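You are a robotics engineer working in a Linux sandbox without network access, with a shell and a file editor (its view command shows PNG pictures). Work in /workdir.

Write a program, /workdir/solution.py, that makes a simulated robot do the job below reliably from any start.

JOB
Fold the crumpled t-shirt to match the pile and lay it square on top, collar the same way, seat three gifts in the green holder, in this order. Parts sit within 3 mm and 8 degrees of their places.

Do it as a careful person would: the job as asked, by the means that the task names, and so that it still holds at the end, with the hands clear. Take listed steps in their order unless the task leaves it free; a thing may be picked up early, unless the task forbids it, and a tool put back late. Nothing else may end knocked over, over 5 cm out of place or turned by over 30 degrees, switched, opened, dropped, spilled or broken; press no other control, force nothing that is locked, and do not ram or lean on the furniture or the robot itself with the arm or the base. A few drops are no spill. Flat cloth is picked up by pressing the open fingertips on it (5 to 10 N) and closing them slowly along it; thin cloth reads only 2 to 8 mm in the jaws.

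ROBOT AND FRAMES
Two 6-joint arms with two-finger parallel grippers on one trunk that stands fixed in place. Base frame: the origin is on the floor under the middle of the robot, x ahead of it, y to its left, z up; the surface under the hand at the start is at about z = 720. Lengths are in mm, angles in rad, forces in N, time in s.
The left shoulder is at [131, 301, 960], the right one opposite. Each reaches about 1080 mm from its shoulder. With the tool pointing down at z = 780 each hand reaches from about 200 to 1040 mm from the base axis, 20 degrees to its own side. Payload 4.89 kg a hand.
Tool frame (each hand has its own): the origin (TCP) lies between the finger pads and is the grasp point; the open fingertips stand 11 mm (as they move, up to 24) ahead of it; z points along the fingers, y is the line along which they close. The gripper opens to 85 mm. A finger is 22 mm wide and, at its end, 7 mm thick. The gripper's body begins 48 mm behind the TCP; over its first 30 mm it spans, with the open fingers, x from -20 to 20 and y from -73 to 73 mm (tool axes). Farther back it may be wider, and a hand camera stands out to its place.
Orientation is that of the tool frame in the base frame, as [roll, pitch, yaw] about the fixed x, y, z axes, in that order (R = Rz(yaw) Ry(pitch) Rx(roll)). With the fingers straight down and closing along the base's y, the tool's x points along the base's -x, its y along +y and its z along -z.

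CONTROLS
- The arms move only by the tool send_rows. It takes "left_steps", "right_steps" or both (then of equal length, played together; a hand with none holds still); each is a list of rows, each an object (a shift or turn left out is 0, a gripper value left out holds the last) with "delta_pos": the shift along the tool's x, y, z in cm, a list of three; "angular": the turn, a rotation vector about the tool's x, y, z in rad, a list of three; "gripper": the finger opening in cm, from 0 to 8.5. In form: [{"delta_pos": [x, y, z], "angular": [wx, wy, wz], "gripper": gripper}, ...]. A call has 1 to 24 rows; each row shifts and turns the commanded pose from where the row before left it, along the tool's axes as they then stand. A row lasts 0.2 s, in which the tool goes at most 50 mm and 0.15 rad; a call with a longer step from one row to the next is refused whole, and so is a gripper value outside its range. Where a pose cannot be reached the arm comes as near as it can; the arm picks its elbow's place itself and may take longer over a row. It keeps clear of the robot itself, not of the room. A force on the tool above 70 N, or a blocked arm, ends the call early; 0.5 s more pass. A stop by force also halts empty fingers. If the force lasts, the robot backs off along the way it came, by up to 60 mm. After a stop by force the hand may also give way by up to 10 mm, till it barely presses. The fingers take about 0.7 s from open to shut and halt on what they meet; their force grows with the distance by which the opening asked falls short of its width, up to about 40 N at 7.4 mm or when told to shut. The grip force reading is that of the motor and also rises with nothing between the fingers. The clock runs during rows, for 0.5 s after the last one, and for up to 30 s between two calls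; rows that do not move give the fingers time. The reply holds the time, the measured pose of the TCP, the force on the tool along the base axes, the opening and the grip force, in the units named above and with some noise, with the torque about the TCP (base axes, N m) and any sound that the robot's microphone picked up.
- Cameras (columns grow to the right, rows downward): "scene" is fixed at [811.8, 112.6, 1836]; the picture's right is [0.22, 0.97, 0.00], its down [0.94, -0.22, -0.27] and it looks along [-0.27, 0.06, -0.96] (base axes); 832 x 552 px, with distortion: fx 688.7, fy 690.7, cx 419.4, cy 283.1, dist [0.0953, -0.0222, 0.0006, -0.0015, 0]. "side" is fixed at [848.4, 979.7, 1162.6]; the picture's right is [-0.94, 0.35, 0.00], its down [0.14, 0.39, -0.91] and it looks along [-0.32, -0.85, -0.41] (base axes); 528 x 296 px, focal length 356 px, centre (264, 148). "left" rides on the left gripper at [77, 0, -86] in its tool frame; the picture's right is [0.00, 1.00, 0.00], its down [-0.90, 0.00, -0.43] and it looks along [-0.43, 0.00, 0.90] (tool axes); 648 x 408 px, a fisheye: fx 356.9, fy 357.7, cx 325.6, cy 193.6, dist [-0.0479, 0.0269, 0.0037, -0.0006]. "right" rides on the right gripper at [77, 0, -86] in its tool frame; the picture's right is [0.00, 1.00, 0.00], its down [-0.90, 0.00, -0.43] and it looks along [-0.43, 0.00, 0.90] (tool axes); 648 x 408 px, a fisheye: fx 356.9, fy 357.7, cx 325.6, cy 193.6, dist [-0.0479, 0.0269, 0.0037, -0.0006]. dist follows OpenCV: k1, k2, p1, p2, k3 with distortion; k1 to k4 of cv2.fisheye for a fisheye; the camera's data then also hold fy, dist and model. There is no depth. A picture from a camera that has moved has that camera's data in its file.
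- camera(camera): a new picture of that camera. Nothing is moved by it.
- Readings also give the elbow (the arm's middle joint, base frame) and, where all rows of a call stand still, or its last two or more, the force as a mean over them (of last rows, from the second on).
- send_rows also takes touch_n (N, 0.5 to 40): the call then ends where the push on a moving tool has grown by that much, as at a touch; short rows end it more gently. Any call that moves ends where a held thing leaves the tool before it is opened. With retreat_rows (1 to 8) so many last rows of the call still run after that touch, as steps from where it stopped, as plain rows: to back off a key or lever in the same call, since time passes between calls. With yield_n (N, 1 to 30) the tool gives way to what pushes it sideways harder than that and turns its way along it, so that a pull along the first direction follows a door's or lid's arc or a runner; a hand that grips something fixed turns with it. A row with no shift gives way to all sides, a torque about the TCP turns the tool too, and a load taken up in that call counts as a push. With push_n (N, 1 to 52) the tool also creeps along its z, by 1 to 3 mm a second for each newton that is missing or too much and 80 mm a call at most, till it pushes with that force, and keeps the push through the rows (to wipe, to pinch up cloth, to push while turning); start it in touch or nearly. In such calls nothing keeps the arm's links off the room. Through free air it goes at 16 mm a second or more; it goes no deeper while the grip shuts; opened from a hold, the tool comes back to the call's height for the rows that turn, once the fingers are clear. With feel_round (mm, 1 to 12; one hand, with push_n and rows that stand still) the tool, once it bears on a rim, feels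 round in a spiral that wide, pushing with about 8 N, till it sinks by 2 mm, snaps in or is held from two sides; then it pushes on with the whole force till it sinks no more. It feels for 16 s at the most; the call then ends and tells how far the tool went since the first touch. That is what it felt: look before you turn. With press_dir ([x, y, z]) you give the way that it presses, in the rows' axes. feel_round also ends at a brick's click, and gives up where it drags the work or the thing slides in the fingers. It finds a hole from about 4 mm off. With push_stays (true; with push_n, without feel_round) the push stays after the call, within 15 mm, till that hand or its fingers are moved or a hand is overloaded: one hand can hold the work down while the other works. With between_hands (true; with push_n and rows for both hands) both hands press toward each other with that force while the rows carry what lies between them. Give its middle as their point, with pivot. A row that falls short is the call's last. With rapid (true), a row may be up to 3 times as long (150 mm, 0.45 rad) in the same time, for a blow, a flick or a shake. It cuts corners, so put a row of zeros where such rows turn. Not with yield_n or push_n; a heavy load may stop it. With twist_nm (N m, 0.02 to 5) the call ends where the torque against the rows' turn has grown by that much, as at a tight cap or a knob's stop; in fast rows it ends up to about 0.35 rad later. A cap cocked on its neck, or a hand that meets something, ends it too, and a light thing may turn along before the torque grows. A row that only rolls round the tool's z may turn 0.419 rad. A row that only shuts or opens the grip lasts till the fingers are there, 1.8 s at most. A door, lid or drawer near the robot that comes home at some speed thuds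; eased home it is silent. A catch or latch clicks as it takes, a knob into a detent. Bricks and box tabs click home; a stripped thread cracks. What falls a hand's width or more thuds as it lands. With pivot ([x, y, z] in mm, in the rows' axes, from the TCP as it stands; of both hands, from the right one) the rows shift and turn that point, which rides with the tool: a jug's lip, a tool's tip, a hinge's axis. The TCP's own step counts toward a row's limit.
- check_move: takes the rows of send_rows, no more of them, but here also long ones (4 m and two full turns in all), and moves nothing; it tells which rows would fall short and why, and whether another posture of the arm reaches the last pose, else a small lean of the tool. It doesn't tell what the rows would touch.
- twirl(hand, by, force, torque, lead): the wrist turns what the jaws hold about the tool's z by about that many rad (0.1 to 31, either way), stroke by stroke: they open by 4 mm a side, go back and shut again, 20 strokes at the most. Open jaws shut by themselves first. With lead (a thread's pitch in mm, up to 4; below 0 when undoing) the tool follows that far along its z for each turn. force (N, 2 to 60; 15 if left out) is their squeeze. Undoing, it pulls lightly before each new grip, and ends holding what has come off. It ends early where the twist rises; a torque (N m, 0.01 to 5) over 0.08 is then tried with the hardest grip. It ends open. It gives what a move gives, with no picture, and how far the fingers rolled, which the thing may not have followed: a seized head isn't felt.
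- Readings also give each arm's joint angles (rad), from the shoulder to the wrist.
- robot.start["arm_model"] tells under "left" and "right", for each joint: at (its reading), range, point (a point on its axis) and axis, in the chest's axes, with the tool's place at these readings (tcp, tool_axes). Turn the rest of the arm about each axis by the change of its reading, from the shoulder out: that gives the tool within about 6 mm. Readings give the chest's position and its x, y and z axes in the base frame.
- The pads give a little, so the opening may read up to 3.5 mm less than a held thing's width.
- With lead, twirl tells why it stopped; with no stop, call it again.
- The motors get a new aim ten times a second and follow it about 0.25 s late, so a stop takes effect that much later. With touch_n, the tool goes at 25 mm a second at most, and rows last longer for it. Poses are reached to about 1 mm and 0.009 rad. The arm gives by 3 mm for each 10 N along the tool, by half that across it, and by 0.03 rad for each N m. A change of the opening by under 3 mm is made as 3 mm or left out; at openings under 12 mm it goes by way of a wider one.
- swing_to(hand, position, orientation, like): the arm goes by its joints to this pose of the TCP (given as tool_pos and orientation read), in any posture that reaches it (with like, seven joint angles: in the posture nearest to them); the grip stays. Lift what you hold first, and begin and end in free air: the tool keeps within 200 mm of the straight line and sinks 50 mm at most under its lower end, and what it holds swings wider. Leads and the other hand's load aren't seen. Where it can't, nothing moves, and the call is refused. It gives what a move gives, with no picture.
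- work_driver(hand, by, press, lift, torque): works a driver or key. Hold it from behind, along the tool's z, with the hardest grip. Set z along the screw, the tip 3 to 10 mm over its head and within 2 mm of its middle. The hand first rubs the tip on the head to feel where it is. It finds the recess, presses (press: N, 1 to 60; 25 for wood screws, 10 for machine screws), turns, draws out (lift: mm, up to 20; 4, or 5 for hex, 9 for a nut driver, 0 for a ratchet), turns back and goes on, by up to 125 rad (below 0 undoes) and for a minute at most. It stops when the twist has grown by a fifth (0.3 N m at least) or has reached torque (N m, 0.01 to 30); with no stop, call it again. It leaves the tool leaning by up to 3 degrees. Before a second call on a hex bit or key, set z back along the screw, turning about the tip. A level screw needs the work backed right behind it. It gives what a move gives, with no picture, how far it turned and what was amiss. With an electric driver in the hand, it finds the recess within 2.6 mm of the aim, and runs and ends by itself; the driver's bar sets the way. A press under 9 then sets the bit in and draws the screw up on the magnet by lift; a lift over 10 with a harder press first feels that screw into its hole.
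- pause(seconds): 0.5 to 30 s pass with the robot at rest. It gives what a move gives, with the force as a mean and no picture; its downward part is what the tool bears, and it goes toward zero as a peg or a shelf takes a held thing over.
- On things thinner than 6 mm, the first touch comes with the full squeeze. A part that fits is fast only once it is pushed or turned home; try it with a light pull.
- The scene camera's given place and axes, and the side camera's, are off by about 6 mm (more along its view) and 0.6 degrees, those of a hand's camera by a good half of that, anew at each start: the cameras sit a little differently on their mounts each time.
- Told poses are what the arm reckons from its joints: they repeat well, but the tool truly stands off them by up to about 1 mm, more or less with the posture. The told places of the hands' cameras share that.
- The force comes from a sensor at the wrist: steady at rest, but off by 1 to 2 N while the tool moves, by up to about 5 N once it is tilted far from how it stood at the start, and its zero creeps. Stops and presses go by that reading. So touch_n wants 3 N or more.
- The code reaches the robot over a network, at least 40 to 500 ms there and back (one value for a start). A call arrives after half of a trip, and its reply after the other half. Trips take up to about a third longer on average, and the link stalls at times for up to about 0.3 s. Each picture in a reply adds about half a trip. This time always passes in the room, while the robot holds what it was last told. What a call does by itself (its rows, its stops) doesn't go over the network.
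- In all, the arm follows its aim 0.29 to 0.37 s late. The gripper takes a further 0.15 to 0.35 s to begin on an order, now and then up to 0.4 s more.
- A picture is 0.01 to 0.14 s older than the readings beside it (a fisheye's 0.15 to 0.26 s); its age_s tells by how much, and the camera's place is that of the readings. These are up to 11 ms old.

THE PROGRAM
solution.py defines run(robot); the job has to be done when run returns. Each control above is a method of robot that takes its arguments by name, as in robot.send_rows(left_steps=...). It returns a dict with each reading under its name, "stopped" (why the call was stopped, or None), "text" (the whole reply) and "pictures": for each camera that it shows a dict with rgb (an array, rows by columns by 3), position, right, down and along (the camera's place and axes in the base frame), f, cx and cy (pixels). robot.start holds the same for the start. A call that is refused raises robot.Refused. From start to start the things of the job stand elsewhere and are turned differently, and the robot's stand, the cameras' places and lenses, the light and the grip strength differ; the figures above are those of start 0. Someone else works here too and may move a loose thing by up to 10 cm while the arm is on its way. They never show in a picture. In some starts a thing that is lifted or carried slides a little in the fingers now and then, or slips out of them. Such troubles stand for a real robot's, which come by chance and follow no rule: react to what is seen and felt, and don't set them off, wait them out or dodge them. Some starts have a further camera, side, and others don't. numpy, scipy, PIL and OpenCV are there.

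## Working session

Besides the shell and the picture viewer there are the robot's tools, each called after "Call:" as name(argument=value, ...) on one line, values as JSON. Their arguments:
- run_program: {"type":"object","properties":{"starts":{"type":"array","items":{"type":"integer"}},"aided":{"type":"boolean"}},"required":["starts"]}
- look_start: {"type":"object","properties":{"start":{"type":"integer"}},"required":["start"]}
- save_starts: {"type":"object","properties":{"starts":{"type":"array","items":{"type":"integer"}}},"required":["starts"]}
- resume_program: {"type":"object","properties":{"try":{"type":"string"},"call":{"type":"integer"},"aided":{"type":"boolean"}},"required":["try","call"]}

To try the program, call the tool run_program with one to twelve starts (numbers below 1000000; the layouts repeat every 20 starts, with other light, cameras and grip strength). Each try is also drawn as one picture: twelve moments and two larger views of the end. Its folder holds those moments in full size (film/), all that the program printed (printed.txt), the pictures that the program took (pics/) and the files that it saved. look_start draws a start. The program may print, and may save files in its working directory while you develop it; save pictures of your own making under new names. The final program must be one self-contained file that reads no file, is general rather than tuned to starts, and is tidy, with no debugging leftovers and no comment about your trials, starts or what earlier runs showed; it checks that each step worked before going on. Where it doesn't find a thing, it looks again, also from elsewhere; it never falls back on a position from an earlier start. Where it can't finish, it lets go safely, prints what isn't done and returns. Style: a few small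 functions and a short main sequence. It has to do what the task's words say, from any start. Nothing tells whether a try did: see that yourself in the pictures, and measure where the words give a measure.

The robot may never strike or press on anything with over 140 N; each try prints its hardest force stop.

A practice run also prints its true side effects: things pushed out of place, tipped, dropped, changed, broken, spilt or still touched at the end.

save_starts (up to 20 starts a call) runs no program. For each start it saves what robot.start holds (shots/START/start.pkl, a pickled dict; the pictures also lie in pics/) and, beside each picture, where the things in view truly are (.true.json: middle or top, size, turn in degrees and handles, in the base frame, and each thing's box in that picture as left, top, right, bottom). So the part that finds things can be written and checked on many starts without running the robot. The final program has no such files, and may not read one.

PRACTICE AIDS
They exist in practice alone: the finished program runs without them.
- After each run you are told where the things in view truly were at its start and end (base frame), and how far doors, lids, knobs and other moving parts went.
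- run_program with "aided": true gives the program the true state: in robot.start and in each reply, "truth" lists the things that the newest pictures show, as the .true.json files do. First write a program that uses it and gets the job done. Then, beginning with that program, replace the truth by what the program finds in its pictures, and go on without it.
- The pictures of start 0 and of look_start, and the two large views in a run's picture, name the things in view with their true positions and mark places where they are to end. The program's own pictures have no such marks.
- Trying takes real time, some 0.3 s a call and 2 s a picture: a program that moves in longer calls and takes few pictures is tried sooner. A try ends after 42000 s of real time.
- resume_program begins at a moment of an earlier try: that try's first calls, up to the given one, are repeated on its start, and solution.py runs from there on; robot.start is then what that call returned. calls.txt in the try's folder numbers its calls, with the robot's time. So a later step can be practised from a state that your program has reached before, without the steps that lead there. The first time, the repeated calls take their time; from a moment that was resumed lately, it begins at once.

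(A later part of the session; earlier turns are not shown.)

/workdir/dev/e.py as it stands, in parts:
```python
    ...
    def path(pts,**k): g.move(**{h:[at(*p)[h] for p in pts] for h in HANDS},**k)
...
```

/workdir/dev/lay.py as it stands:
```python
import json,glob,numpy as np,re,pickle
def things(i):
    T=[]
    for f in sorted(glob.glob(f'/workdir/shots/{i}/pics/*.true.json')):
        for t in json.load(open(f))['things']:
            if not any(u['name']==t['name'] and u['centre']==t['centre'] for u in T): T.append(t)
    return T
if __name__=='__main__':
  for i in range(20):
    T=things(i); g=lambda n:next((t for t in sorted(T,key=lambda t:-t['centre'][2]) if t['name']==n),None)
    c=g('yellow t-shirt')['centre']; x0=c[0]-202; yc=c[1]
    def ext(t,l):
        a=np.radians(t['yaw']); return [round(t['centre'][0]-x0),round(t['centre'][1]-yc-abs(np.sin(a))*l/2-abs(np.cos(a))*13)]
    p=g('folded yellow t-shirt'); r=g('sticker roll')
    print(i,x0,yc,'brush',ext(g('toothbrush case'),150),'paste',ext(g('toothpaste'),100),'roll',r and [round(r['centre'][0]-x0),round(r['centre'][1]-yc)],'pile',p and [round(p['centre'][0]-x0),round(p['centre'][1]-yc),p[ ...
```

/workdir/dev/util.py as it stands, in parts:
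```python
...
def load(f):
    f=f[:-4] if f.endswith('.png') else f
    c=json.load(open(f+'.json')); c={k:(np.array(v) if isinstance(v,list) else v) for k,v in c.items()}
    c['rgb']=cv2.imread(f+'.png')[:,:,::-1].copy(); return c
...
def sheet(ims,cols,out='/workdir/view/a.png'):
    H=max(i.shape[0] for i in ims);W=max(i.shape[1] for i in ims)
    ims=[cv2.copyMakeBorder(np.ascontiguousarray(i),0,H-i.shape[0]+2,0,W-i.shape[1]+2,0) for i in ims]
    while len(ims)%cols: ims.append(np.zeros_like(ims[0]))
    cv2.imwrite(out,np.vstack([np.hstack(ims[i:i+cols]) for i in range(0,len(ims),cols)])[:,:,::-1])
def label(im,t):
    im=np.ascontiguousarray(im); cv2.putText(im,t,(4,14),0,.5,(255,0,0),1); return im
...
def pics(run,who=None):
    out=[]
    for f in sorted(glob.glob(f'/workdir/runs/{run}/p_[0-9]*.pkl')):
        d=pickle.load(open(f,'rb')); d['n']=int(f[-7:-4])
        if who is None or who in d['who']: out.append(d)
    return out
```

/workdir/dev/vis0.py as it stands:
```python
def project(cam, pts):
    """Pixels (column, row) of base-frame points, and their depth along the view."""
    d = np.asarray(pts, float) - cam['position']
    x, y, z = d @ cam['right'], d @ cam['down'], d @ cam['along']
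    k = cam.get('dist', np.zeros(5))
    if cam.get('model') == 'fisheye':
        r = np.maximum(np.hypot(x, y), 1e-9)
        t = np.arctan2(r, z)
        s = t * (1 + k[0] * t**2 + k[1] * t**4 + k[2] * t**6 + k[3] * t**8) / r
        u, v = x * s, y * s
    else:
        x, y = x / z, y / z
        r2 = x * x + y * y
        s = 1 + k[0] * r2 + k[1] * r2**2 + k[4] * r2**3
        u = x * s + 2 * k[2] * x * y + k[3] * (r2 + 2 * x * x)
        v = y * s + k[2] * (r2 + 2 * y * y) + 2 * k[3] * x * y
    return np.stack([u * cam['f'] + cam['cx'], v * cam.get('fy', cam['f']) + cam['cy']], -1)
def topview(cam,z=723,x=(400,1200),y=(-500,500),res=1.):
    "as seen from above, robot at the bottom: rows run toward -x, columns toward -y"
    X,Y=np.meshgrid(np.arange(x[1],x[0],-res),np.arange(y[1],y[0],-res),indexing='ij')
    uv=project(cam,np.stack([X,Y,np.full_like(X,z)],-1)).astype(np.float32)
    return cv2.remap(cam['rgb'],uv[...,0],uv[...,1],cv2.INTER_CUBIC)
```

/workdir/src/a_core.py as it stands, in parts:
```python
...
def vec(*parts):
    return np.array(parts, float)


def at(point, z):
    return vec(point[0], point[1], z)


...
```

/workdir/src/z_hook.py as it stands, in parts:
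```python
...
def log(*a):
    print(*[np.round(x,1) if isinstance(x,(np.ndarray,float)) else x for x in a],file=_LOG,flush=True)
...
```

View /workdir/start0/pics/000_scene.png

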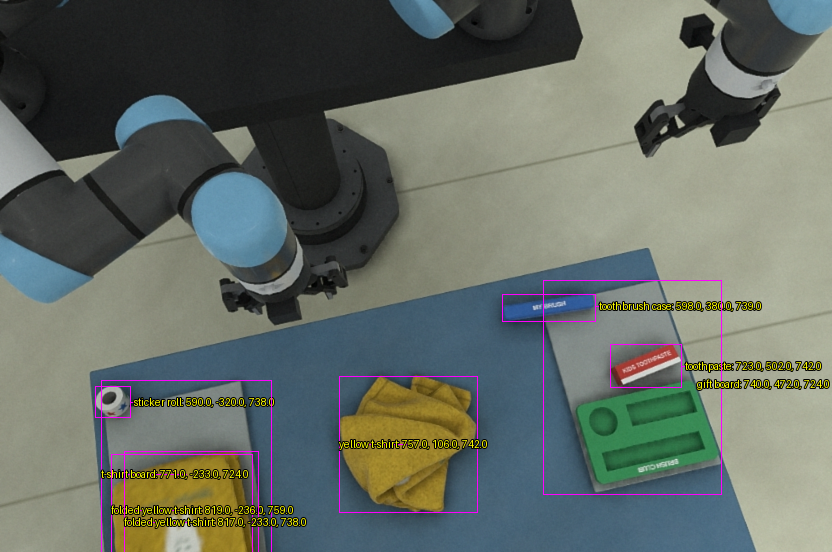

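```bash
cd /workdir && python3 dev/lay.py; cat dev/stage.py; cat dev/fake.py; cat /tmp/t.py; ls runs/006_start0 runs/007_start21; python3 -c "
import json
for t in json.load(open('/workdir/shots/0/pics/000_scene.true.json'))['things']: print(t)
"
```

```text
0 555.0 106.0 brush [43, 198] paste [168, 345] roll [35, -426] pile [264, -342, 1.0] [819.0, -236.0]
1 455.0 -94.0 brush [39, 263] paste [133, 391] roll [34, -248] pile None None
2 505.0 -45.0 brush [75, 292] paste [8, 242] roll [35, -249] pile [260, -283, 13.0] [765.0, -328.0]
3 505.0 6.0 brush [15, 245] paste [140, 316] roll [98, -359] pile [308, -298, 2.0] [813.0, -292.0]
4 555.0 6.0 brush [40, 270] paste [129, 323] roll [15, -285] pile [251, -328, 10.0] [806.0, -322.0]
5 455.0 106.0 brush [21, 285] paste [140, 316] roll [147, -300] pile [346, -332, 2.0] [801.0, -226.0]
6 555.0 5.0 brush [51, 436] paste [140, 317] roll [115, -384] pile [292, -263, 18.0] [847.0, -258.0]
7 555.0 -45.0 brush [48, 298] paste [140, 317] roll [80, -242] pile None None
8 555.0 -45.0 brush [18, 262] paste [110, 323] roll [50, -262] pile None None
9 505.0 -45.0 brush [53, 411] paste [163, 360] roll [93, -248] pile [284, -279, 3.0] [789.0, -324.0]
10 505.0 105.0 brush [75, 292] paste [140, 317] roll [45, -425] pile None None
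11 555.0 -95.0 brush [7, 314] paste [140, 317] roll [-2, -257] pile [233, -350, 1.0] [788.0, -445.0]
12 555.0 106.0 brush [50, 236] paste [140, 316] roll [34, -254] pile [241, -335, 5.0] [796.0, -229.0]
13 555.0 5.0 brush [28, 269] paste [153, 336] roll [78, -425] pile [246, -286, 20.0] [801.0, -281.0]
14 505.0 105.0 brush [36, 320] paste [140, 317] roll [91, -328] pile [301, -262, -1.0] [806.0, -157.0]
15 555.0 5.0 brush [47, 335] paste [140, 317] roll [53, -432] pile [248, -322, 8.0] [803.0, -317.0]
16 455.0 -95.0 brush [59, 273] paste [141, 347] roll [47, -254] pile [258, -350, 2.0] [713.0, -445.0]
17 455.0 -95.0 brush [75, 292] paste [140, 317] roll [108, -220] pile None None
18 555.0 55.0 brush [19, 218] paste [140, 317] roll [66, -280] pile [272, -339, 7.0] [827.0, -284.0]
19 555.0 -95.0 brush [41, 323] paste [140, 317] roll [87, -285] pile None None
import sys; sys.path.insert(0,'/workdir/dev')
from util import *
run=sys.argv[1]; names=sys.argv[2].split(','); starts=[int(a) for a in sys.argv[3].split(',')]; res=float(sys.argv[4]) if len(sys.argv)>4 else 1.6
cols=int(sys.argv[5]) if len(sys.argv)>5 else 4
ims=[]
for s in starts:
    T=json.load(open(sorted(glob.glob(f'/workdir/shots/{s%20}/pics/*scene.true.json'))[0]))['things']
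    c=[t for t in T if t['name']=='yellow t-shirt'][0]['centre']; x0=c[0]-202; yc=c[1]+10
    for n in names:
        try: cam,sh,_=pk(f'{run}_start{s}',n)
        except Exception: continue
        x=(x0-60,x0+500);y=(yc-300,yc+300)
        im=np.ascontiguousarray(topview(cam,724,x,y,res))
        if sh:
            for i,p in enumerate(sh['own_corners']+[sh['neck']]): cv2.putText(im,'0123n'[i],(int((y[1]-p[1])/res)-4,int((x[1]-p[0])/res)+4),0,.4,(255,0,0),1)
        ims.append(label(im,f'{s} {n}'))
sheet(ims,cols)
"""kinematic stand-in robot: checks rows and reach, replays canned pictures/truth"""
import sys,pickle,copy,numpy as np
sys.path.insert(0,'/workdir/dev')
from kin import ik,M
from scipy.spatial.transform import Rotation as Rot
class Fake:
    class Refused(Exception): pass
    def __init__(s,i,truth=None):
        s.start=pickle.load(open(f'/workdir/shots/{i}/start.pkl','rb')); s.st=copy.deepcopy(s.start); s.truth=truth
        if truth: s.start['truth']=truth
        s.q={h:np.array(s.st[h+'_joint angles']) for h in('left','right')}; s.n=0
    def rep(s):
        s.n+=1; r=dict(s.st); r['text']=''
        if s.truth: r['truth']=s.truth
        return r
    def send_rows(s,rapid=False,**k):
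        for h in('left','right'):
            rows=k.get(h+'_steps')
            if not rows: continue
            assert len(rows)<=24
            p=np.array(s.st[h+'_tool_pos']);R=Rot.from_euler('xyz',s.st[h+'_orientation']).as_matrix(); worst=0
            for r in rows:
                d=np.array(r.get('delta_pos',[0,0,0]))*10;w=np.array(r.get('angular',[0,0,0]))
                assert np.linalg.norm(d)<=50*(3 if rapid else 1) and np.linalg.norm(w)<=.15*(3 if rapid else 1),(d,w)
                p=p+R@d;R=R@Rot.from_rotvec(w).as_matrix()
                s.q[h],e=ik(h,p,R,s.q[h],25); 
                if e>worst: worst=e;wp=p
                if 'gripper' in r: s.st[h+'_width']=max(r['gripper']*10,2)
            if worst>2: print('  call',s.n+1,h,'short by',round(worst),np.round(wp),np.round(s.q[h],2))
            s.st[h+'_tool_pos']=p.tolist();s.st[h+'_orientation']=Rot.from_matrix(R).as_euler('xyz').tolist()
        s.st['clock']+=len(rows or k.get('left_steps'))*.2+.7
        return s.rep()
    def pause(s,**k): return s.rep()
    def camera(s,camera): return s.rep()
import os,sys,json; sys.path.insert(0,'/workdir/dev'); os.chdir('/tmp')
from fake import *
src=open('/workdir/solution.py').read()
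for i in (0,1,2,3,4,5,9,10,11,12,16,17):
    G={}; exec(src,G); V=G['V']
    T=json.load(open(f'/workdir/shots/{i}/pics/000_scene.true.json'))['things']
    import glob
    for f_ in glob.glob(f'/workdir/shots/{i}/pics/*.true.json'): T+=[t for t in json.load(open(f_))['things'] if t['name'] not in [u['name'] for u in T]]
    if not any(t['name'].startswith('folded') for t in T): print('no pile',i,[t['name'] for t in T]); continue
    sh=[t for t in T if t['name']=='yellow t-shirt'][0]; x0=sh['centre'][0]-202; yc=sh['centre'][1]+10
    sh['own_corners'][2]=[x0+200,yc-30,950]
    def survey(g,x0,yc,name,z=0):
        g.move(**G['PARK'],speed=500)
        e={'s1':x0+350,'s4':x0+210}.get(name,x0+410)
        sh['own_corners']=[[e,yc+157,722],[e,yc-157,722],[x0+90,yc-245,722],[x0+90,yc+245,722]]
        return np.array([[a,yc+b,0] for a in np.linspace(x0-20,e,90) for b in np.linspace(-94,94,30)])
    G['survey']=survey; print('start',i); f=Fake(i,T); G['run'](f); print(f.st['clock'])
runs/006_start0:
calls.txt
film
film.png
log.txt
p_h0.pkl
p_h1.pkl
p_pile.pkl
p_s1.pkl
p_s2.pkl
p_s3left.pkl
p_s3right.pkl
p_s4.pkl
p_t0.pkl
p_t1.pkl
p_t2.pkl
p_z0.pkl
p_z1.pkl
pics
printed.txt
solution.py

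runs/007_start21:
calls.txt
film
film.png
log.txt
p_002.pkl
p_003.pkl
p_005.pkl
p_007.pkl
p_009.pkl
p_012.pkl
p_014.pkl
p_016.pkl
p_018.pkl
p_020.pkl
p_022.pkl
p_024.pkl
pics
printed.txt
solution.py
truth.pkl
{'name': 'yellow t-shirt', 'centre': [757.0, 106.0, 742.0], 'corners': [[760.0, 11.0, 736.0], [863.0, 137.0, 730.0], [701.0, 222.0, 725.0], [646.0, 88.0, 735.0]], 'top_z': 785.0, 'own_corners': [[706.0, 83.0, 723.0], [761.0, 112.0, 722.0], [790.0, 44.0, 721.0], [713.0, 221.0, 721.0]], 'lies_open': 0.22, 'neck': [802.0, 141.0, 722.0], 'box': [339, 376, 477, 512]}
{'name': 'toothbrush case', 'centre': [598.0, 380.0, 739.0], 'size': [150.0, 24.0, 22.0], 'yaw': 86.0, 'tilt': 0, 'foot_top_z': [728.0, 750.0], 'box': [502, 294, 595, 321]}
{'name': 'toothpaste', 'centre': [723.0, 502.0, 742.0], 'size': [100.0, 30.0, 28.0], 'yaw': 99.0, 'tilt': 0, 'foot_top_z': [728.0, 756.0], 'box': [610, 344, 681, 387]}
{'name': 'sticker roll', 'centre': [590.0, -320.0, 738.0], 'size': [40.0, 40.0, 26.0], 'yaw': 52.0, 'tilt': 17, 'foot_top_z': [718.0, 759.0], 'box': [95, 386, 130, 417]}
{'name': 't-shirt board', 'centre': [771.0, -233.0, 724.0], 'size': [210.0, 340.0, 8.0], 'yaw': -90.0, 'tilt': 0, 'foot_top_z': [720.0, 728.0], 'box': [101, 380, 271, 572]}
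{'name': 'folded yellow t-shirt', 'centre': [819.0, -236.0, 759.0], 'size': [189.0, 229.0, 21.0], 'yaw': -89.0, 'tilt': 0, 'foot_top_z': [749.0, 770.0], 'box': [111, 454, 252, 571]}
{'name': 'gift board', 'centre': [740.0, 472.0, 724.0], 'size': [200.0, 300.0, 8.0], 'yaw': -90.0, 'tilt': 0, 'foot_top_z': [720.0, 728.0], 'box': [543, 280, 721, 494]}
{'name': 'folded yellow t-shirt', 'centre': [817.0, -233.0, 738.0], 'size': [189.0, 229.0, 21.0], 'yaw': -91.0, 'tilt': 0, 'foot_top_z': [726.0, 750.0], 'box': [124, 451, 258, 571]}
```

```bash
cd /workdir && python3 dev/stage.py 006 s1,s2,s3left,s3right,s4 3,2,9,17 1.9 5; cat runs/006_start2/log.txt | cut -c1-230
```

```text
layout 2 Fri Jan  1 04:02:24 2027
1 C 2
#1 send T2 c1.9  L[449 520 1000] F[0 -0 -0] w85.3 R[734 -375 1049] F[-0 -0 -0] w85.3 | 656 -68 723 | 711 -39 722 | 740 -106 721 | 663 71 721 | n 752 -9 722 o0.22 top785
#2 came T4 c  | 656 -68 723 | 711 -39 722 | 740 -106 721 | 663 71 721 | n 752 -9 722 o0.22 top785
#3 send T17 c5.8  L[653 70 749] F[0 -0 -0] w26.5 R[506 -455 1021] F[0 1 1] w60.3 | 656 -68 723 | 711 -39 722 | 740 -106 721 | 663 70 721 | n 752 -9 722 o0.22 top785
#4 send T103 c8.1  L[653 70 747] F[-1 0 7] w1.5 | 656 -68 723 | 711 -39 722 | 739 -106 721 | 664 64 721 | n 753 -9 722 o0.22 top785
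#5 send T237 c12.7  L[602 19 1437] F[-2 -0 -1] w1.5 R[690 -310 979] F[-1 -1 0] w60.3 | 653 -9 1067 | 586 28 915 | 697 14 953 | 622 3 1424 | n 614 66 1184 o0.14 top1429
#6 came T249 c  | 659 -24 1068 | 577 3 914 | 707 0 955 | 622 3 1424 | n 615 55 1181 o0.15 top1429
#7 send T301 c15.7  R[738 -84 972] F[-0 -2 0] w60.3 | 658 -22 1068 | 587 3 914 | 702 2 954 | 622 3 1424 | n 614 56 1182 o0.14 top1429
#8 came T309 c  | 658 -23 1068 | 587 2 914 | 703 -1 954 | 622 3 1424 | n 614 56 1181 o0.14 top1429
#9 send T349 c18.2  R[706 -9 968] F[-1 -1 -0] w60.1 | 652 -11 1066 | 578 0 914 | 702 36 955 | 622 3 1424 | n 600 55 1182 o0.13 top1429
#10 send T401 c20.4  R[706 -9 968] F[-1 -2 0] w0.0 | 662 3 1067 | 591 -26 913 | 683 59 955 | 622 3 1424 | n 579 30 1182 o0.14 top1429
#11 send T502 c24.5  L[840 166 1145] F[-1 -1 -0] w1.5 R[841 -240 1140] F[-1 0 0] w0.0 | 844 120 758 | 693 191 723 | 826 65 721 | 846 152 1119 | n 857 201 868 o0.22 top1127
#12 send T632 c28.8  L[529 115 769] F[-0 0 0] w1.5 R[531 -185 768] F[-1 0 0] w0.0 | 826 150 721 | 656 177 722 | 808 58 721 | 529 102 742 | n 759 190 771 o0.28 top785
#13 send T689 c30.6  L[529 115 769] F[-0 0 -0] w35.6 R[530 -185 767] F[-1 -0 0] w36.0 | 826 150 721 | 657 178 722 | 808 58 721 | 531 117 724 | n 762 191 769 o0.29 top783
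#14 send T691 c32.5  L[529 115 840] F[-0 -0 -0] w35.6 R[530 -184 838] F[-1 1 0] w36.0 | 826 150 721 | 657 178 722 | 808 58 721 | 531 117 724 | n 762 191 769 o0.29 top783
#15 send T694 c35.1  L[450 520 1001] F[-0 -0 -0] w85.3 R[715 -95 1120] F[-1 -0 0] w85.3 | 826 150 721 | 657 178 722 | 808 58 721 | 531 117 724 | n 762 191 769 o0.29 top783
#16 came T695 c  | 826 150 721 | 657 178 722 | 808 58 721 | 531 117 724 | n 762 191 769 o0.29 top783
#17 send T699 c39.0  L[725 255 866] F[-0 -0 -0] w32.3 R[683 103 913] F[-1 1 1] w32.3 | 826 150 721 | 657 178 722 | 808 58 721 | 531 117 724 | n 762 191 769 o0.29 top783
#18 send T701 c40.5  L[730 251 861] F[-0 -0 0] w32.3 R[682 105 910] F[-0 0 2] w32.3 | 826 150 721 | 657 178 722 | 808 58 721 | 531 117 724 | n 762 191 769 o0.29 top783
#19 send T703 c42.1  L[714 254 860] F[0 -0 -0] w0.0 R[697 104 910] F[-1 0 0] w0.0 | 826 150 721 | 657 178 722 | 808 58 721 | 531 117 724 | n 762 191 769 o0.29 top783
#20 send T704 c43.4  L[715 250 861] F[-0 -0 -0] w0.0 R[697 104 910] F[-1 0 1] w0.0 | 826 150 721 | 657 178 722 | 808 58 721 | 531 117 724 | n 762 191 769 o0.29 top783
#21 came T705 c  | 826 150 721 | 657 178 722 | 808 58 721 | 531 117 724 | n 762 191 769 o0.29 top783
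#22 came T707 c  | 826 150 721 | 657 178 722 | 808 58 721 | 531 117 724 | n 762 191 769 o0.29 top783
#23 send T709 c45.8  L[708 246 865] F[0 -1 -0] w0.0 R[696 103 910] F[-1 1 0] w0.0 | 826 150 721 | 657 178 722 | 808 58 721 | 531 117 724 | n 762 191 769 o0.29 top783
#24 send T711 c47.6  L[708 246 865] F[-0 -0 -0] w36.0 R[695 103 910] F[-0 1 0] w36.0 | 826 150 721 | 657 178 722 | 808 58 721 | 531 117 724 | n 762 191 769 o0.29 top783
#25 send T713 c49.5  L[708 247 936] F[-0 -0 -0] w36.0 R[695 103 980] F[-0 0 0] w36.0 | 826 150 721 | 657 178 722 | 808 58 721 | 531 117 724 | n 762 191 769 o0.29 top783
#26 send T716 c52.4  L[451 520 999] F[-0 -0 -0] w85.3 R[716 -95 1120] F[-1 1 1] w85.3 | 826 150 721 | 657 178 722 | 808 58 721 | 531 117 724 | n 762 191 769 o0.29 top783
#27 came T718 c  | 826 150 721 | 657 178 722 | 808 58 721 | 531 117 724 | n 762 191 769 o0.29 top783
#28 send T745 c56.0  L[818 173 774] F[-0 -0 0] w32.1 R[519 111 775] F[-1 0 0] w32.1 | 826 150 721 | 658 178 722 | 808 58 721 | 534 119 724 | n 766 190 757 o0.29 top774
#29 send T830 c57.9  L[820 171 751] F[-2 -0 8] w32.3 R[520 113 747] F[-1 0 1] w32.1 | 825 150 721 | 662 179 722 | 808 58 721 | 540 128 724 | n 772 190 746 o0.29 top775
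#30 send T895 c59.6  L[806 173 752] F[2 -1 8] w7.6 R[505 116 747] F[-0 1 0] w0.0 | 805 150 721 | 662 179 722 | 813 56 721 | 538 129 727 | n 772 190 747 o0.28 top775
#31 send T1115 c64.2  L[851 166 770] F[-1 -0 -0] w7.1 R[1044 13 792] F[-1 2 2] w0.0 | 848 143 734 | 698 185 722 | 832 52 721 | 572 149 728 | n 814 185 751 o0.28 top774
#32 send T1207 c66.3  L[851 166 770] F[-0 -1 -0] w36.0 R[1044 13 792] F[-1 2 2] w36.0 | 851 143 733 | 697 185 722 | 832 52 721 | 571 148 727 | n 807 186 750 o0.29 top774
#33 send T1264 c68.2  L[833 168 840] F[-0 -0 -0] w36.0 R[1026 16 863] F[-1 2 2] w36.0 | 851 143 733 | 697 185 722 | 832 52 721 | 571 148 727 | n 807 186 751 o0.29 top774
#34 send T1267 c71.2  L[448 518 998] F[-0 -1 0] w36.0 R[448 -518 995] F[-0 0 0] w36.0 | 851 143 733 | 697 185 722 | 832 52 721 | 571 148 727 | n 807 186 751 o0.29 top774
#35 send T1271 c74.8  L[449 520 1000] F[-0 -1 0] w85.3 R[718 -98 1120] F[-1 0 1] w85.3 | 851 143 733 | 697 185 722 | 832 52 721 | 571 148 727 | n 807 186 751 o0.29 top774
#36 came T1273 c  | 851 143 733 | 697 185 722 | 832 52 721 | 571 148 727 | n 807 186 751 o0.29 top774
#37 send T1276 c78.0  L[716 195 876] F[-0 4 -1] w32.3 R[711 107 912] F[-1 -4 1] w31.6 | 851 143 733 | 697 185 722 | 832 52 721 | 571 148 727 | n 807 186 751 o0.29 top774
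#38 send T1278 c79.1 stopped in row 2 (left hand): the arm was blocked (hand on the other a L[716 195 876] F[-0 0 0] w32.3 R[712 107 912] F[-1 0 1] w31.6 !! stops so far: 1 | 851 143 733 | 697 185 722 | 832 52 721 | 571 148 727 | 
#39 send T1279 c80.8  L[731 193 875] F[0 -0 -0] w0.0 R[728 104 912] F[-1 0 0] w0.0 !! stops so far: 1 | 851 143 733 | 697 185 722 | 832 52 721 | 571 148 727 | n 807 186 751 o0.29 top774
#40 send T1290 c85.0 stopped in row 16 (right hand): the force on the tool passed its limit L[587 219 752] F[-1 -1 -2] w0.0 R[568 132 782] F[0 0 1] w0.0 !! stops so far: 2, the hardest at 70 N | 851 143 733 | 697 185 722 | 832 52 
#41 send T1312 c87.6  L[587 220 752] F[-0 0 -1] w36.0 R[568 134 782] F[-0 -1 1] w36.0 !! stops so far: 2, the hardest at 70 N | 851 143 733 | 697 185 722 | 832 52 721 | 571 148 727 | n 807 186 751 o0.29 top774
#42 send T1314 c89.5  L[604 217 822] F[0 1 -2] w36.0 R[586 131 852] F[-1 -1 1] w36.0 !! stops so far: 2, the hardest at 70 N | 851 143 733 | 697 185 722 | 832 52 721 | 571 148 727 | n 807 186 751 o0.29 top774
#43 send T1317 c92.5  L[451 519 1000] F[-0 -1 -0] w36.0 R[450 -519 1003] F[0 0 0] w36.0 !! stops so far: 2, the hardest at 70 N | 851 143 733 | 697 185 722 | 832 52 721 | 571 148 727 | n 807 186 751 o0.29 top774
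#44 send T1320 c95.3  L[450 520 1001] F[-0 -0 -0] w85.3 R[717 -96 1120] F[-1 0 1] w85.3 !! stops so far: 2, the hardest at 70 N | 851 143 733 | 697 185 722 | 832 52 721 | 571 148 727 | n 807 186 751 o0.29 top774
#45 came T1321 c  | 851 143 733 | 697 185 722 | 832 52 721 | 571 148 727 | n 807 186 751 o0.29 top774
strip 489.4 819.0 276.0 445.8 -17.8
#46 send T1324 c99.2  L[899 169 778] F[-0 0 0] w36.4 R[849 27 779] F[-0 0 1] w35.6 !! stops so far: 2, the hardest at 70 N | 851 143 733 | 697 185 722 | 832 52 721 | 571 148 727 | n 807 186 751 o0.29 top774
#47 send T1362 c101.1  L[899 168 750] F[0 0 0] w36.4 R[849 27 751] F[-0 0 1] w35.6 !! stops so far: 2, the hardest at 70 N | 852 143 732 | 697 185 722 | 832 52 721 | 571 148 727 | n 808 187 751 o0.29 top774
#48 send T1437 c102.7  L[895 156 750] F[5 10 0] w2.4 R[854 42 751] F[-6 -10 3] w2.4 !! stops so far: 2, the hardest at 70 N | 852 144 732 | 697 185 722 | 837 54 721 | 571 148 727 | n 807 188 752 o0.28 top774
#49 send T1628 c106.6  L[639 240 765] F[16 11 -4] w2.4 R[596 127 768] F[-16 -10 6] w2.4 !! stops so far: 2, the hardest at 70 N | 725 168 790 | 694 187 721 | 612 126 733 | 559 146 728 | n 686 247 746 o0.22 top801
#50 send T1705 c108.5  L[640 243 765] F[20 20 -5] w39.6 R[596 124 767] F[-21 -20 6] w40.5 !! stops so far: 2, the hardest at 70 N | 727 167 789 | 694 186 721 | 616 128 734 | 560 147 728 | n 687 247 744 o0.22 top802
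#51 send T1759 c110.3  L[616 251 834] F[24 30 -6] w39.6 R[572 134 837] F[-25 -29 6] w40.0 !! stops so far: 2, the hardest at 70 N | 728 166 789 | 694 186 721 | 618 125 739 | 559 147 728 | n 687 248 745 o0.23 top802
#52 send T1771 c113.2  L[443 506 1007] F[-0 -0 -0] w84.8 R[727 -76 1126] F[-0 1 1] w85.3 !! stops so far: 2, the hardest at 70 N | 728 166 789 | 694 186 721 | 618 125 739 | 559 147 728 | n 687 248 745 o0.23 top802
#53 came T1772 c  | 728 166 789 | 694 186 721 | 618 125 739 | 559 147 728 | n 687 248 745 o0.23 top802
packet 475.4 705.3 325.8 492.8 -19.0
#54 send T1784 c116.9  L[806 224 781] F[-1 -0 -0] w46.1 R[766 100 782] F[-1 0 0] w46.3 !! stops so far: 2, the hardest at 70 N | 733 169 791 | 694 186 721 | 618 125 740 | 560 147 728 | n 687 247 745 o0.23 top799
#55 send T1817 c118.7  L[808 224 763] F[-4 -2 17] w46.8 R[764 101 754] F[-1 1 1] w46.3 !! stops so far: 2, the hardest at 70 N | 733 170 792 | 694 186 721 | 618 125 740 | 560 147 728 | n 687 247 745 o0.23 top798
#56 send T1884 c121.1  L[788 230 766] F[5 -5 6] w2.0 R[742 108 754] F[0 0 1] w0.0 !! stops so far: 2, the hardest at 70 N | 727 174 795 | 694 186 721 | 621 125 739 | 559 147 727 | n 688 248 740 o0.22 top801
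#57 send T2024 c126.8  L[842 -224 1038] F[-2 0 -0] w2.0 R[878 -365 1045] F[-1 1 0] w0.0 !! stops so far: 2, the hardest at 70 N | 836 -292 984 | 917 -262 855 | 746 -215 744 | 777 -192 730 | n 834 -153 804 o0.15 top1050
#58 came T2031 c  | 836 -292 984 | 911 -267 854 | 746 -215 744 | 777 -192 730 | n 834 -153 804 o0.15 top1050
#59 came T2041 c  | 836 -292 984 | 911 -268 854 | 746 -215 744 | 777 -192 730 | n 834 -153 804 o0.15 top1051
#60 came T2050 c  | 836 -292 984 | 913 -266 854 | 746 -215 744 | 777 -192 730 | n 834 -153 804 o0.15 top1051
#61 send T2152 c132.7  L[661 -267 810] F[0 0 0] w2.0 R[685 -398 809] F[0 0 1] w0.0 !! stops so far: 2, the hardest at 70 N | 684 -331 771 | 837 -270 817 | 744 -211 736 | 776 -190 728 | n 821 -141 746 o0.25 top826
#62 send T2217 c135.1  L[661 -267 810] F[-0 0 -0] w49.6 R[685 -398 809] F[-0 1 1] w50.0 !! stops so far: 2, the hardest at 70 N | 682 -331 771 | 840 -271 817 | 745 -211 737 | 776 -190 728 | n 823 -141 745 o0.26 top826
#63 send T2261 c136.9  L[636 -271 880] F[-1 0 -0] w49.6 R[660 -403 878] F[-0 0 0] w50.0 !! stops so far: 2, the hardest at 70 N | 678 -331 771 | 840 -271 817 | 745 -211 737 | 776 -190 728 | n 823 -140 744 o0.26 top826
#64 send T2264 c140.4  L[451 520 998] F[-0 -0 -0] w85.3 R[764 -318 1000] F[-1 -0 -0] w85.3 !! stops so far: 2, the hardest at 70 N | 678 -331 771 | 840 -271 817 | 745 -211 737 | 776 -190 728 | n 823 -140 744 o0.26 top826
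#65 came T2265 c  | 678 -331 771 | 840 -271 817 | 745 -211 737 | 776 -190 728 | n 823 -140 744 o0.26 top826
#66 came T2266 c  | 678 -331 771 | 840 -271 817 | 745 -211 737 | 776 -190 728 | n 823 -140 744 o0.26 top826
{'yellow t-shirt': {'name': 'yellow t-shirt', 'centre': [788.0, -221.0, 764.0], 'corners': [[695.0, -341.0, 778.0], [894.0, -214.0, 772.0], [822.0, -97.0, 739.0], [625.0, -303.0, 771.0]], 'top_z': 826.0, 'own_corners': [[678.0, -3
Fri Jan  1 04:40:10 2027
```

View /workdir/view/a.png

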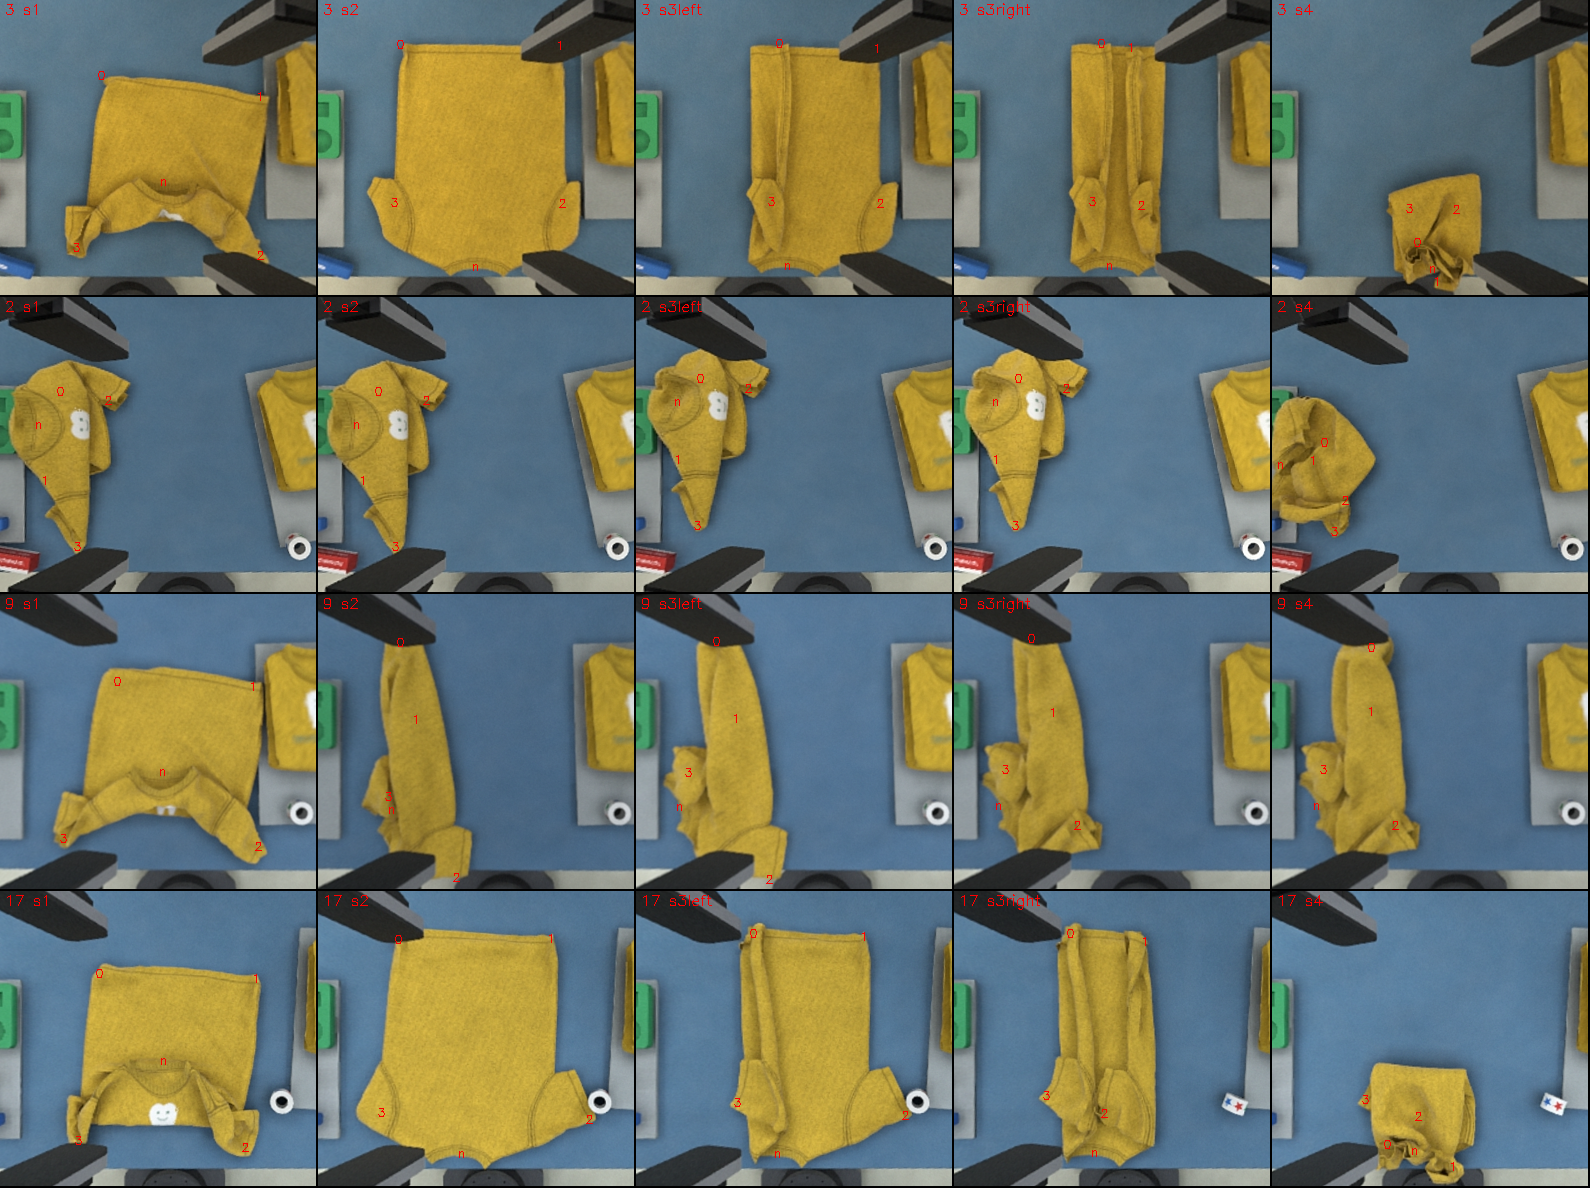

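```bash
cd /workdir && cat > /tmp/v.py <<'E'
import sys; sys.path.insert(0,'/workdir/dev')
from util import *
ims=[]
for d in pics('007_start27'):
    ims.append(label(cv2.resize(d['pic']['rgb'],None,fx=.75,fy=.75,interpolation=cv2.INTER_AREA),f"{d['n']} {d['cam']}"))
print({k:(v if k!='rgb' else 0) for k,v in d['pic'].items()}); print(d['state'])
sheet(ims,3)
E
python3 /tmp/v.py
```

```text
{'position': array([819.9, 245.1, 989.1]), 'right': array([-1.0e+00,  6.0e-04,  2.6e-03]), 'down': array([0.0017, 0.9019, 0.432 ]), 'along': array([-0.002 ,  0.432 , -0.9019]), 'f': 356.9, 'cx': 325.6, 'cy': 193.6, 'fy': 357.7, 'dist': array([-0.0479,  0.0269,  0.0037, -0.0006]), 'model': 'fisheye', 'age_s': 0.214, 'rgb': 0}
{'left_tool_pos': [819.9, 321.8, 903.6], 'left_orientation': [3.138, 0.003, -1.574], 'left_ft_force': [-0.4, 0.2, 0.0], 'left_wrist_torque': [0.0, -0.04, -0.02], 'left_width': 85.1, 'left_grasp_force': 0.1, 'left_joint angles': [-0.047, 0.735, 0.0, 1.171, 1.904, 1.574, 1.522], 'left_elbow': [345.0, 426.2, 1274.9], 'right_tool_pos': [449.7, -519.3, 1000.0], 'right_orientation': [-3.14, 0.004, 3.138], 'right_ft_force': [0.1, 0.2, -0.2], 'right_wrist_torque': [-0.01, -0.01, 0.01], 'right_width': 85.1, 'right_grasp_force': 0.1, 'right_joint angles': [-0.59, -0.215, 0.0, 2.133, 1.923, 1.571, -0.586], 'right_elbow': [-10.9, -363.9, 1375.0], "left joints allow a turn about the tool's z of": [4.538, -1.396]}
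```

View /workdir/view/a.png

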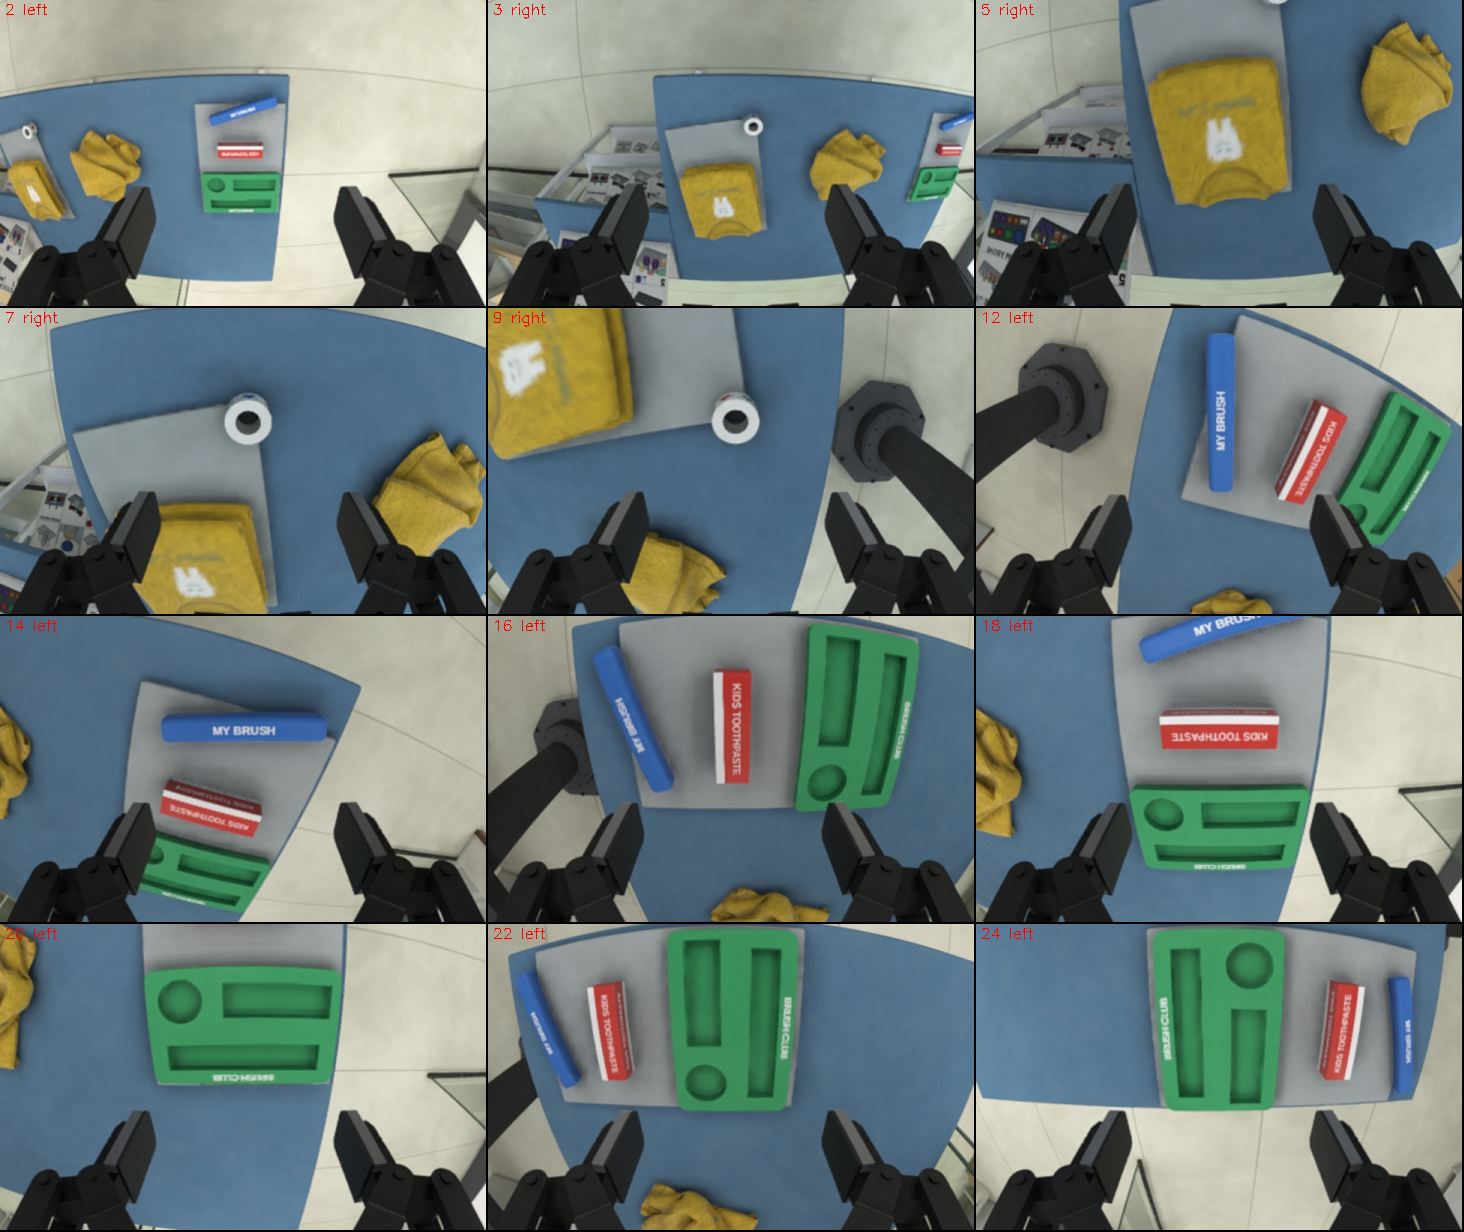

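```bash
cd /workdir && cat > src/c_see.py <<'E'


# ---------------------------------------------------------------- pictures

def axes(cam):
    return np.array([cam['right'], cam['down'], cam['along']], float)


def project(cam, points):
    x, y, z = np.moveaxis((points - cam['position']) @ axes(cam).T, -1, 0)
    radius = np.maximum(np.hypot(x, y), 1e-9)
    angle = np.arctan2(radius, z)
    scale = angle * np.polyval(np.r_[cam['dist'][::-1], 1], angle**2) / radius
    return np.stack([x * scale * cam['f'] + cam['cx'], y * scale * cam['fy'] + cam['cy']], -1)


def corrected(cam, error):
    """The camera with its mounting error (shift, then turn, in its own axes) taken out."""
    right, below, along = Rotation.from_rotvec(error[3:]).as_matrix().T @ axes(cam)
    return {**cam, 'position': cam['position'] + error[:3] @ axes(cam), 'right': right, 'down': below, 'along': along}


def disc(size):
    return cv2.getStructuringElement(cv2.MORPH_ELLIPSE, (int(size) | 1, int(size) | 1))


def morph(mask, operation, size):
    return cv2.morphologyEx(mask.astype(np.uint8), operation, disc(size)) > 0


class Plan:
    """A picture redrawn from straight above at height z, 1 mm a cell, with rows along x and columns along y."""

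    def __init__(self, cam, centre, half, z):
        self.cam = cam
        self.origin = np.round(at(centre, z) - vec(half, half, 0))
        self.cells = self.origin + np.stack(np.mgrid[:2 * half, :2 * half, :1], -1)[:, :, 0]
        pixels = project(cam, self.cells).astype(np.float32)
        self.rgb = cv2.remap(cam['rgb'], pixels, None, cv2.INTER_CUBIC, borderMode=cv2.BORDER_REPLICATE)
        self.seen = cv2.remap(cam['clear'], pixels, None, cv2.INTER_NEAREST) > 0

    def points(self, cells):
        """Base-frame points of OpenCV's (column, row) pairs."""
        cells = np.reshape(cells, (-1, 2))
        return self.origin + np.c_[cells[:, ::-1], np.zeros(len(cells))]


def clear_of_fingers(cam, pos, rot, width):
    """Mask of the pixels that the hand's own fingers do not hide."""
    clear = np.ones(cam['rgb'].shape[:2], np.uint8)
    for side in (1, -1):
        pad = [(x, side * (width / 2 + y), z) for x in (-13, 13) for y in (-3, 10) for z in (-30, 27 - width / 7)]
        link = [(x, side * y, z) for x in (-22, 22) for y, z in ((width / 2 - 4, -18), (width / 2 + 28, -18), (0, -52), (76, -52))]
        for part in (pad, link):
            cv2.fillConvexPoly(clear, cv2.convexHull(project(cam, pos + np.array(part) @ rot.T).astype(np.int32)), 0)
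    return clear


def matches(a, b):
    """Pairs of points that show the same detail in two plans."""
    greys = [np.uint8(np.clip(128 + 70 * (g - cv2.GaussianBlur(g, (0, 0), 8)), 0, 255))
             for g in (np.log(p.rgb[..., 0].astype(np.float32) + p.rgb[..., 1] + 40) for p in (a, b))]
    both = morph(a.seen & b.seen, cv2.MORPH_ERODE, 31).astype(np.uint8)
    first = cv2.goodFeaturesToTrack(greys[0], 60, 0.05, 8, mask=both, blockSize=7)
    if first is None:
        return np.zeros((2, 0, 3))
    second = cv2.calcOpticalFlowPyrLK(*greys, first, None, winSize=(15, 15), maxLevel=2)[0]
    back = cv2.calcOpticalFlowPyrLK(*greys[::-1], second, None, winSize=(15, 15), maxLevel=2)[0]
    good = np.linalg.norm(back - first, axis=2)[:, 0] < 0.3
    return a.points(first[good]), b.points(second[good])


def mounting_error(cams, centre, z):
    """The camera error that makes the sight lines of the same details meet."""
    plans = [Plan(cam, centre, 200, z) for cam in cams]
    pairs = [[(p.cam, (q - p.cam['position']) @ axes(p.cam).T) for p, q in zip((a, b), matches(a, b))]
             for i, a in enumerate(plans) for b in plans[:i]]

    def gaps(error):
        out = [error / vec(12, 12, 12, .02, .02, .02)]
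        for (a, p), (b, q) in pairs:
            a, b = corrected(a, error), corrected(b, error)
            across = np.cross(p @ axes(a), q @ axes(b))
            out.append(across @ (a['position'] - b['position']) / np.linalg.norm(across, axis=1))
        return np.concatenate(out)
    return least_squares(gaps, np.zeros(6), loss='cauchy', f_scale=0.4, x_scale=[1, 1, 1, .003, .003, .003]).x
E
cat > dev/ld.py <<'E'
import sys; sys.path.insert(0,'/workdir/dev')
from util import *
import util
def mods(*names,G=None):
    for n in names: exec(compile(open(f'/workdir/src/{n}.py').read(),n,'exec'),G)
E
cat > /tmp/v.py <<'E'
exec(open('/workdir/dev/ld.py').read()); mods('a_core','b_rig','c_see',G=globals())
import time
def cam_of(d):
    c=dict(d['pic']); h=d['cam']; s=d['state']
    c['clear']=clear_of_fingers(c,vec(*s[h+'_tool_pos']),Rotation.from_euler('xyz',s[h+'_orientation']).as_matrix(),s[h+'_width']); return c
ims=[]
for st in (21,23,25,27,36):
    D=[d for d in pics(f'007_start{st}') if d['cam']=='left' and d['n']>2]
    T=pickle.load(open(f'/workdir/runs/007_start{st}/truth.pkl','rb')); c=vec(*T['gift holder']['centre'])
    cams=[cam_of(d) for d in D]
    t=time.time(); e=mounting_error(cams,c-X*70,745); print(st,np.round(e[:3],1),np.round(np.degrees(e[3:]),2),time.time()-t)
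    e2=mounting_error(cams[-3:],c-X*70,745); print('  3',np.round(e2[:3],1),np.round(np.degrees(e2[3:]),2))
    for E in (np.zeros(6),e,e2):
        o=[]
        for cam in cams[-3:]:
            p=Plan(corrected(cam,E),c,130,742); f=p.rgb.astype(float); m=morph((f[...,1]>1.3*f[...,0])&(f[...,1]>1.1*f[...,2]),cv2.MORPH_CLOSE,15)
            q=p.cells[m]; o.append([(np.percentile(q[:,k],1)+np.percentile(q[:,k],99))/2-c[k] for k in (0,1)])
        print('     ',np.round(o,1).tolist())
    im=cams[0]['rgb'].copy(); im[cams[0]['clear']==0,0]=160; ims.append(im)
sheet(ims[:2],2)
E
python3 /tmp/v.py
```

```text
21 [  0.2 -27.2  64.5] [-0.11 -0.15 -0.19] 0.3601267337799072
  3 [ 0.5 -0.9  0.8] [-0.08 -0.24 -0.05]
      [[-2.5, -0.5], [0.5, 1.5], [-0.5, -4.0]]
      [[-19.5, -1.0], [-0.5, 19.0], [0.0, -21.0]]
      [[-3.0, -1.0], [-0.3, 2.0], [-0.5, -4.0]]
23 [0.5 1.4 1.8] [-0.05 -0.44  0.14] 0.2689998149871826
  3 [-0.1  1.3  1.3] [-0.1  -0.28 -0.14]
      [[-3.0, 0.5], [1.0, 1.0], [-2.0, -3.5]]
      [[-1.0, -1.5], [-1.0, -0.5], [-1.0, -1.5]]
      [[-1.0, -1.0], [-1.0, -1.0], [-1.0, -1.5]]
25 [ 0.6  1.7 -0.7] [0.09 0.55 0.37] 0.32192540168762207
  3 [ 0.7 71.  -0.9] [0.43 0.2  0.05]
      [[0.0, -2.5], [-3.0, 2.0], [-0.5, 4.5]]
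      [[1.5, 1.0], [0.0, 0.5], [-0.5, 1.0]]
      [[66.5, -1.0], [-2.5, -46.5], [-64.5, -23.0]]
27 [0.  1.7 2.7] [-0.08  0.03  0.35] 0.2852170467376709
  3 [-0.1  1.8  0.5] [0.11 0.13 0.02]
      [[-3.0, -0.5], [-0.5, 2.5], [0.5, -3.0]]
      [[-0.5, 0.0], [0.0, 0.0], [0.0, -0.5]]
      [[-1.5, 0.0], [0.0, 1.0], [0.0, -1.5]]
36 [ 6.   1.5 -2.4] [ 0.28  0.12 -0.23] 0.2859151363372803
  3 [ 6.2 -1.1  0.3] [0.24 0.05 0.02]
      [[0.0, -7.0], [-5.5, 0.0], [1.5, 5.0]]
      [[-0.5, -1.0], [0.5, 0.5], [2.0, -1.0]]
      [[-2.0, -1.0], [1.0, 2.2], [4.0, -1.0]]
```

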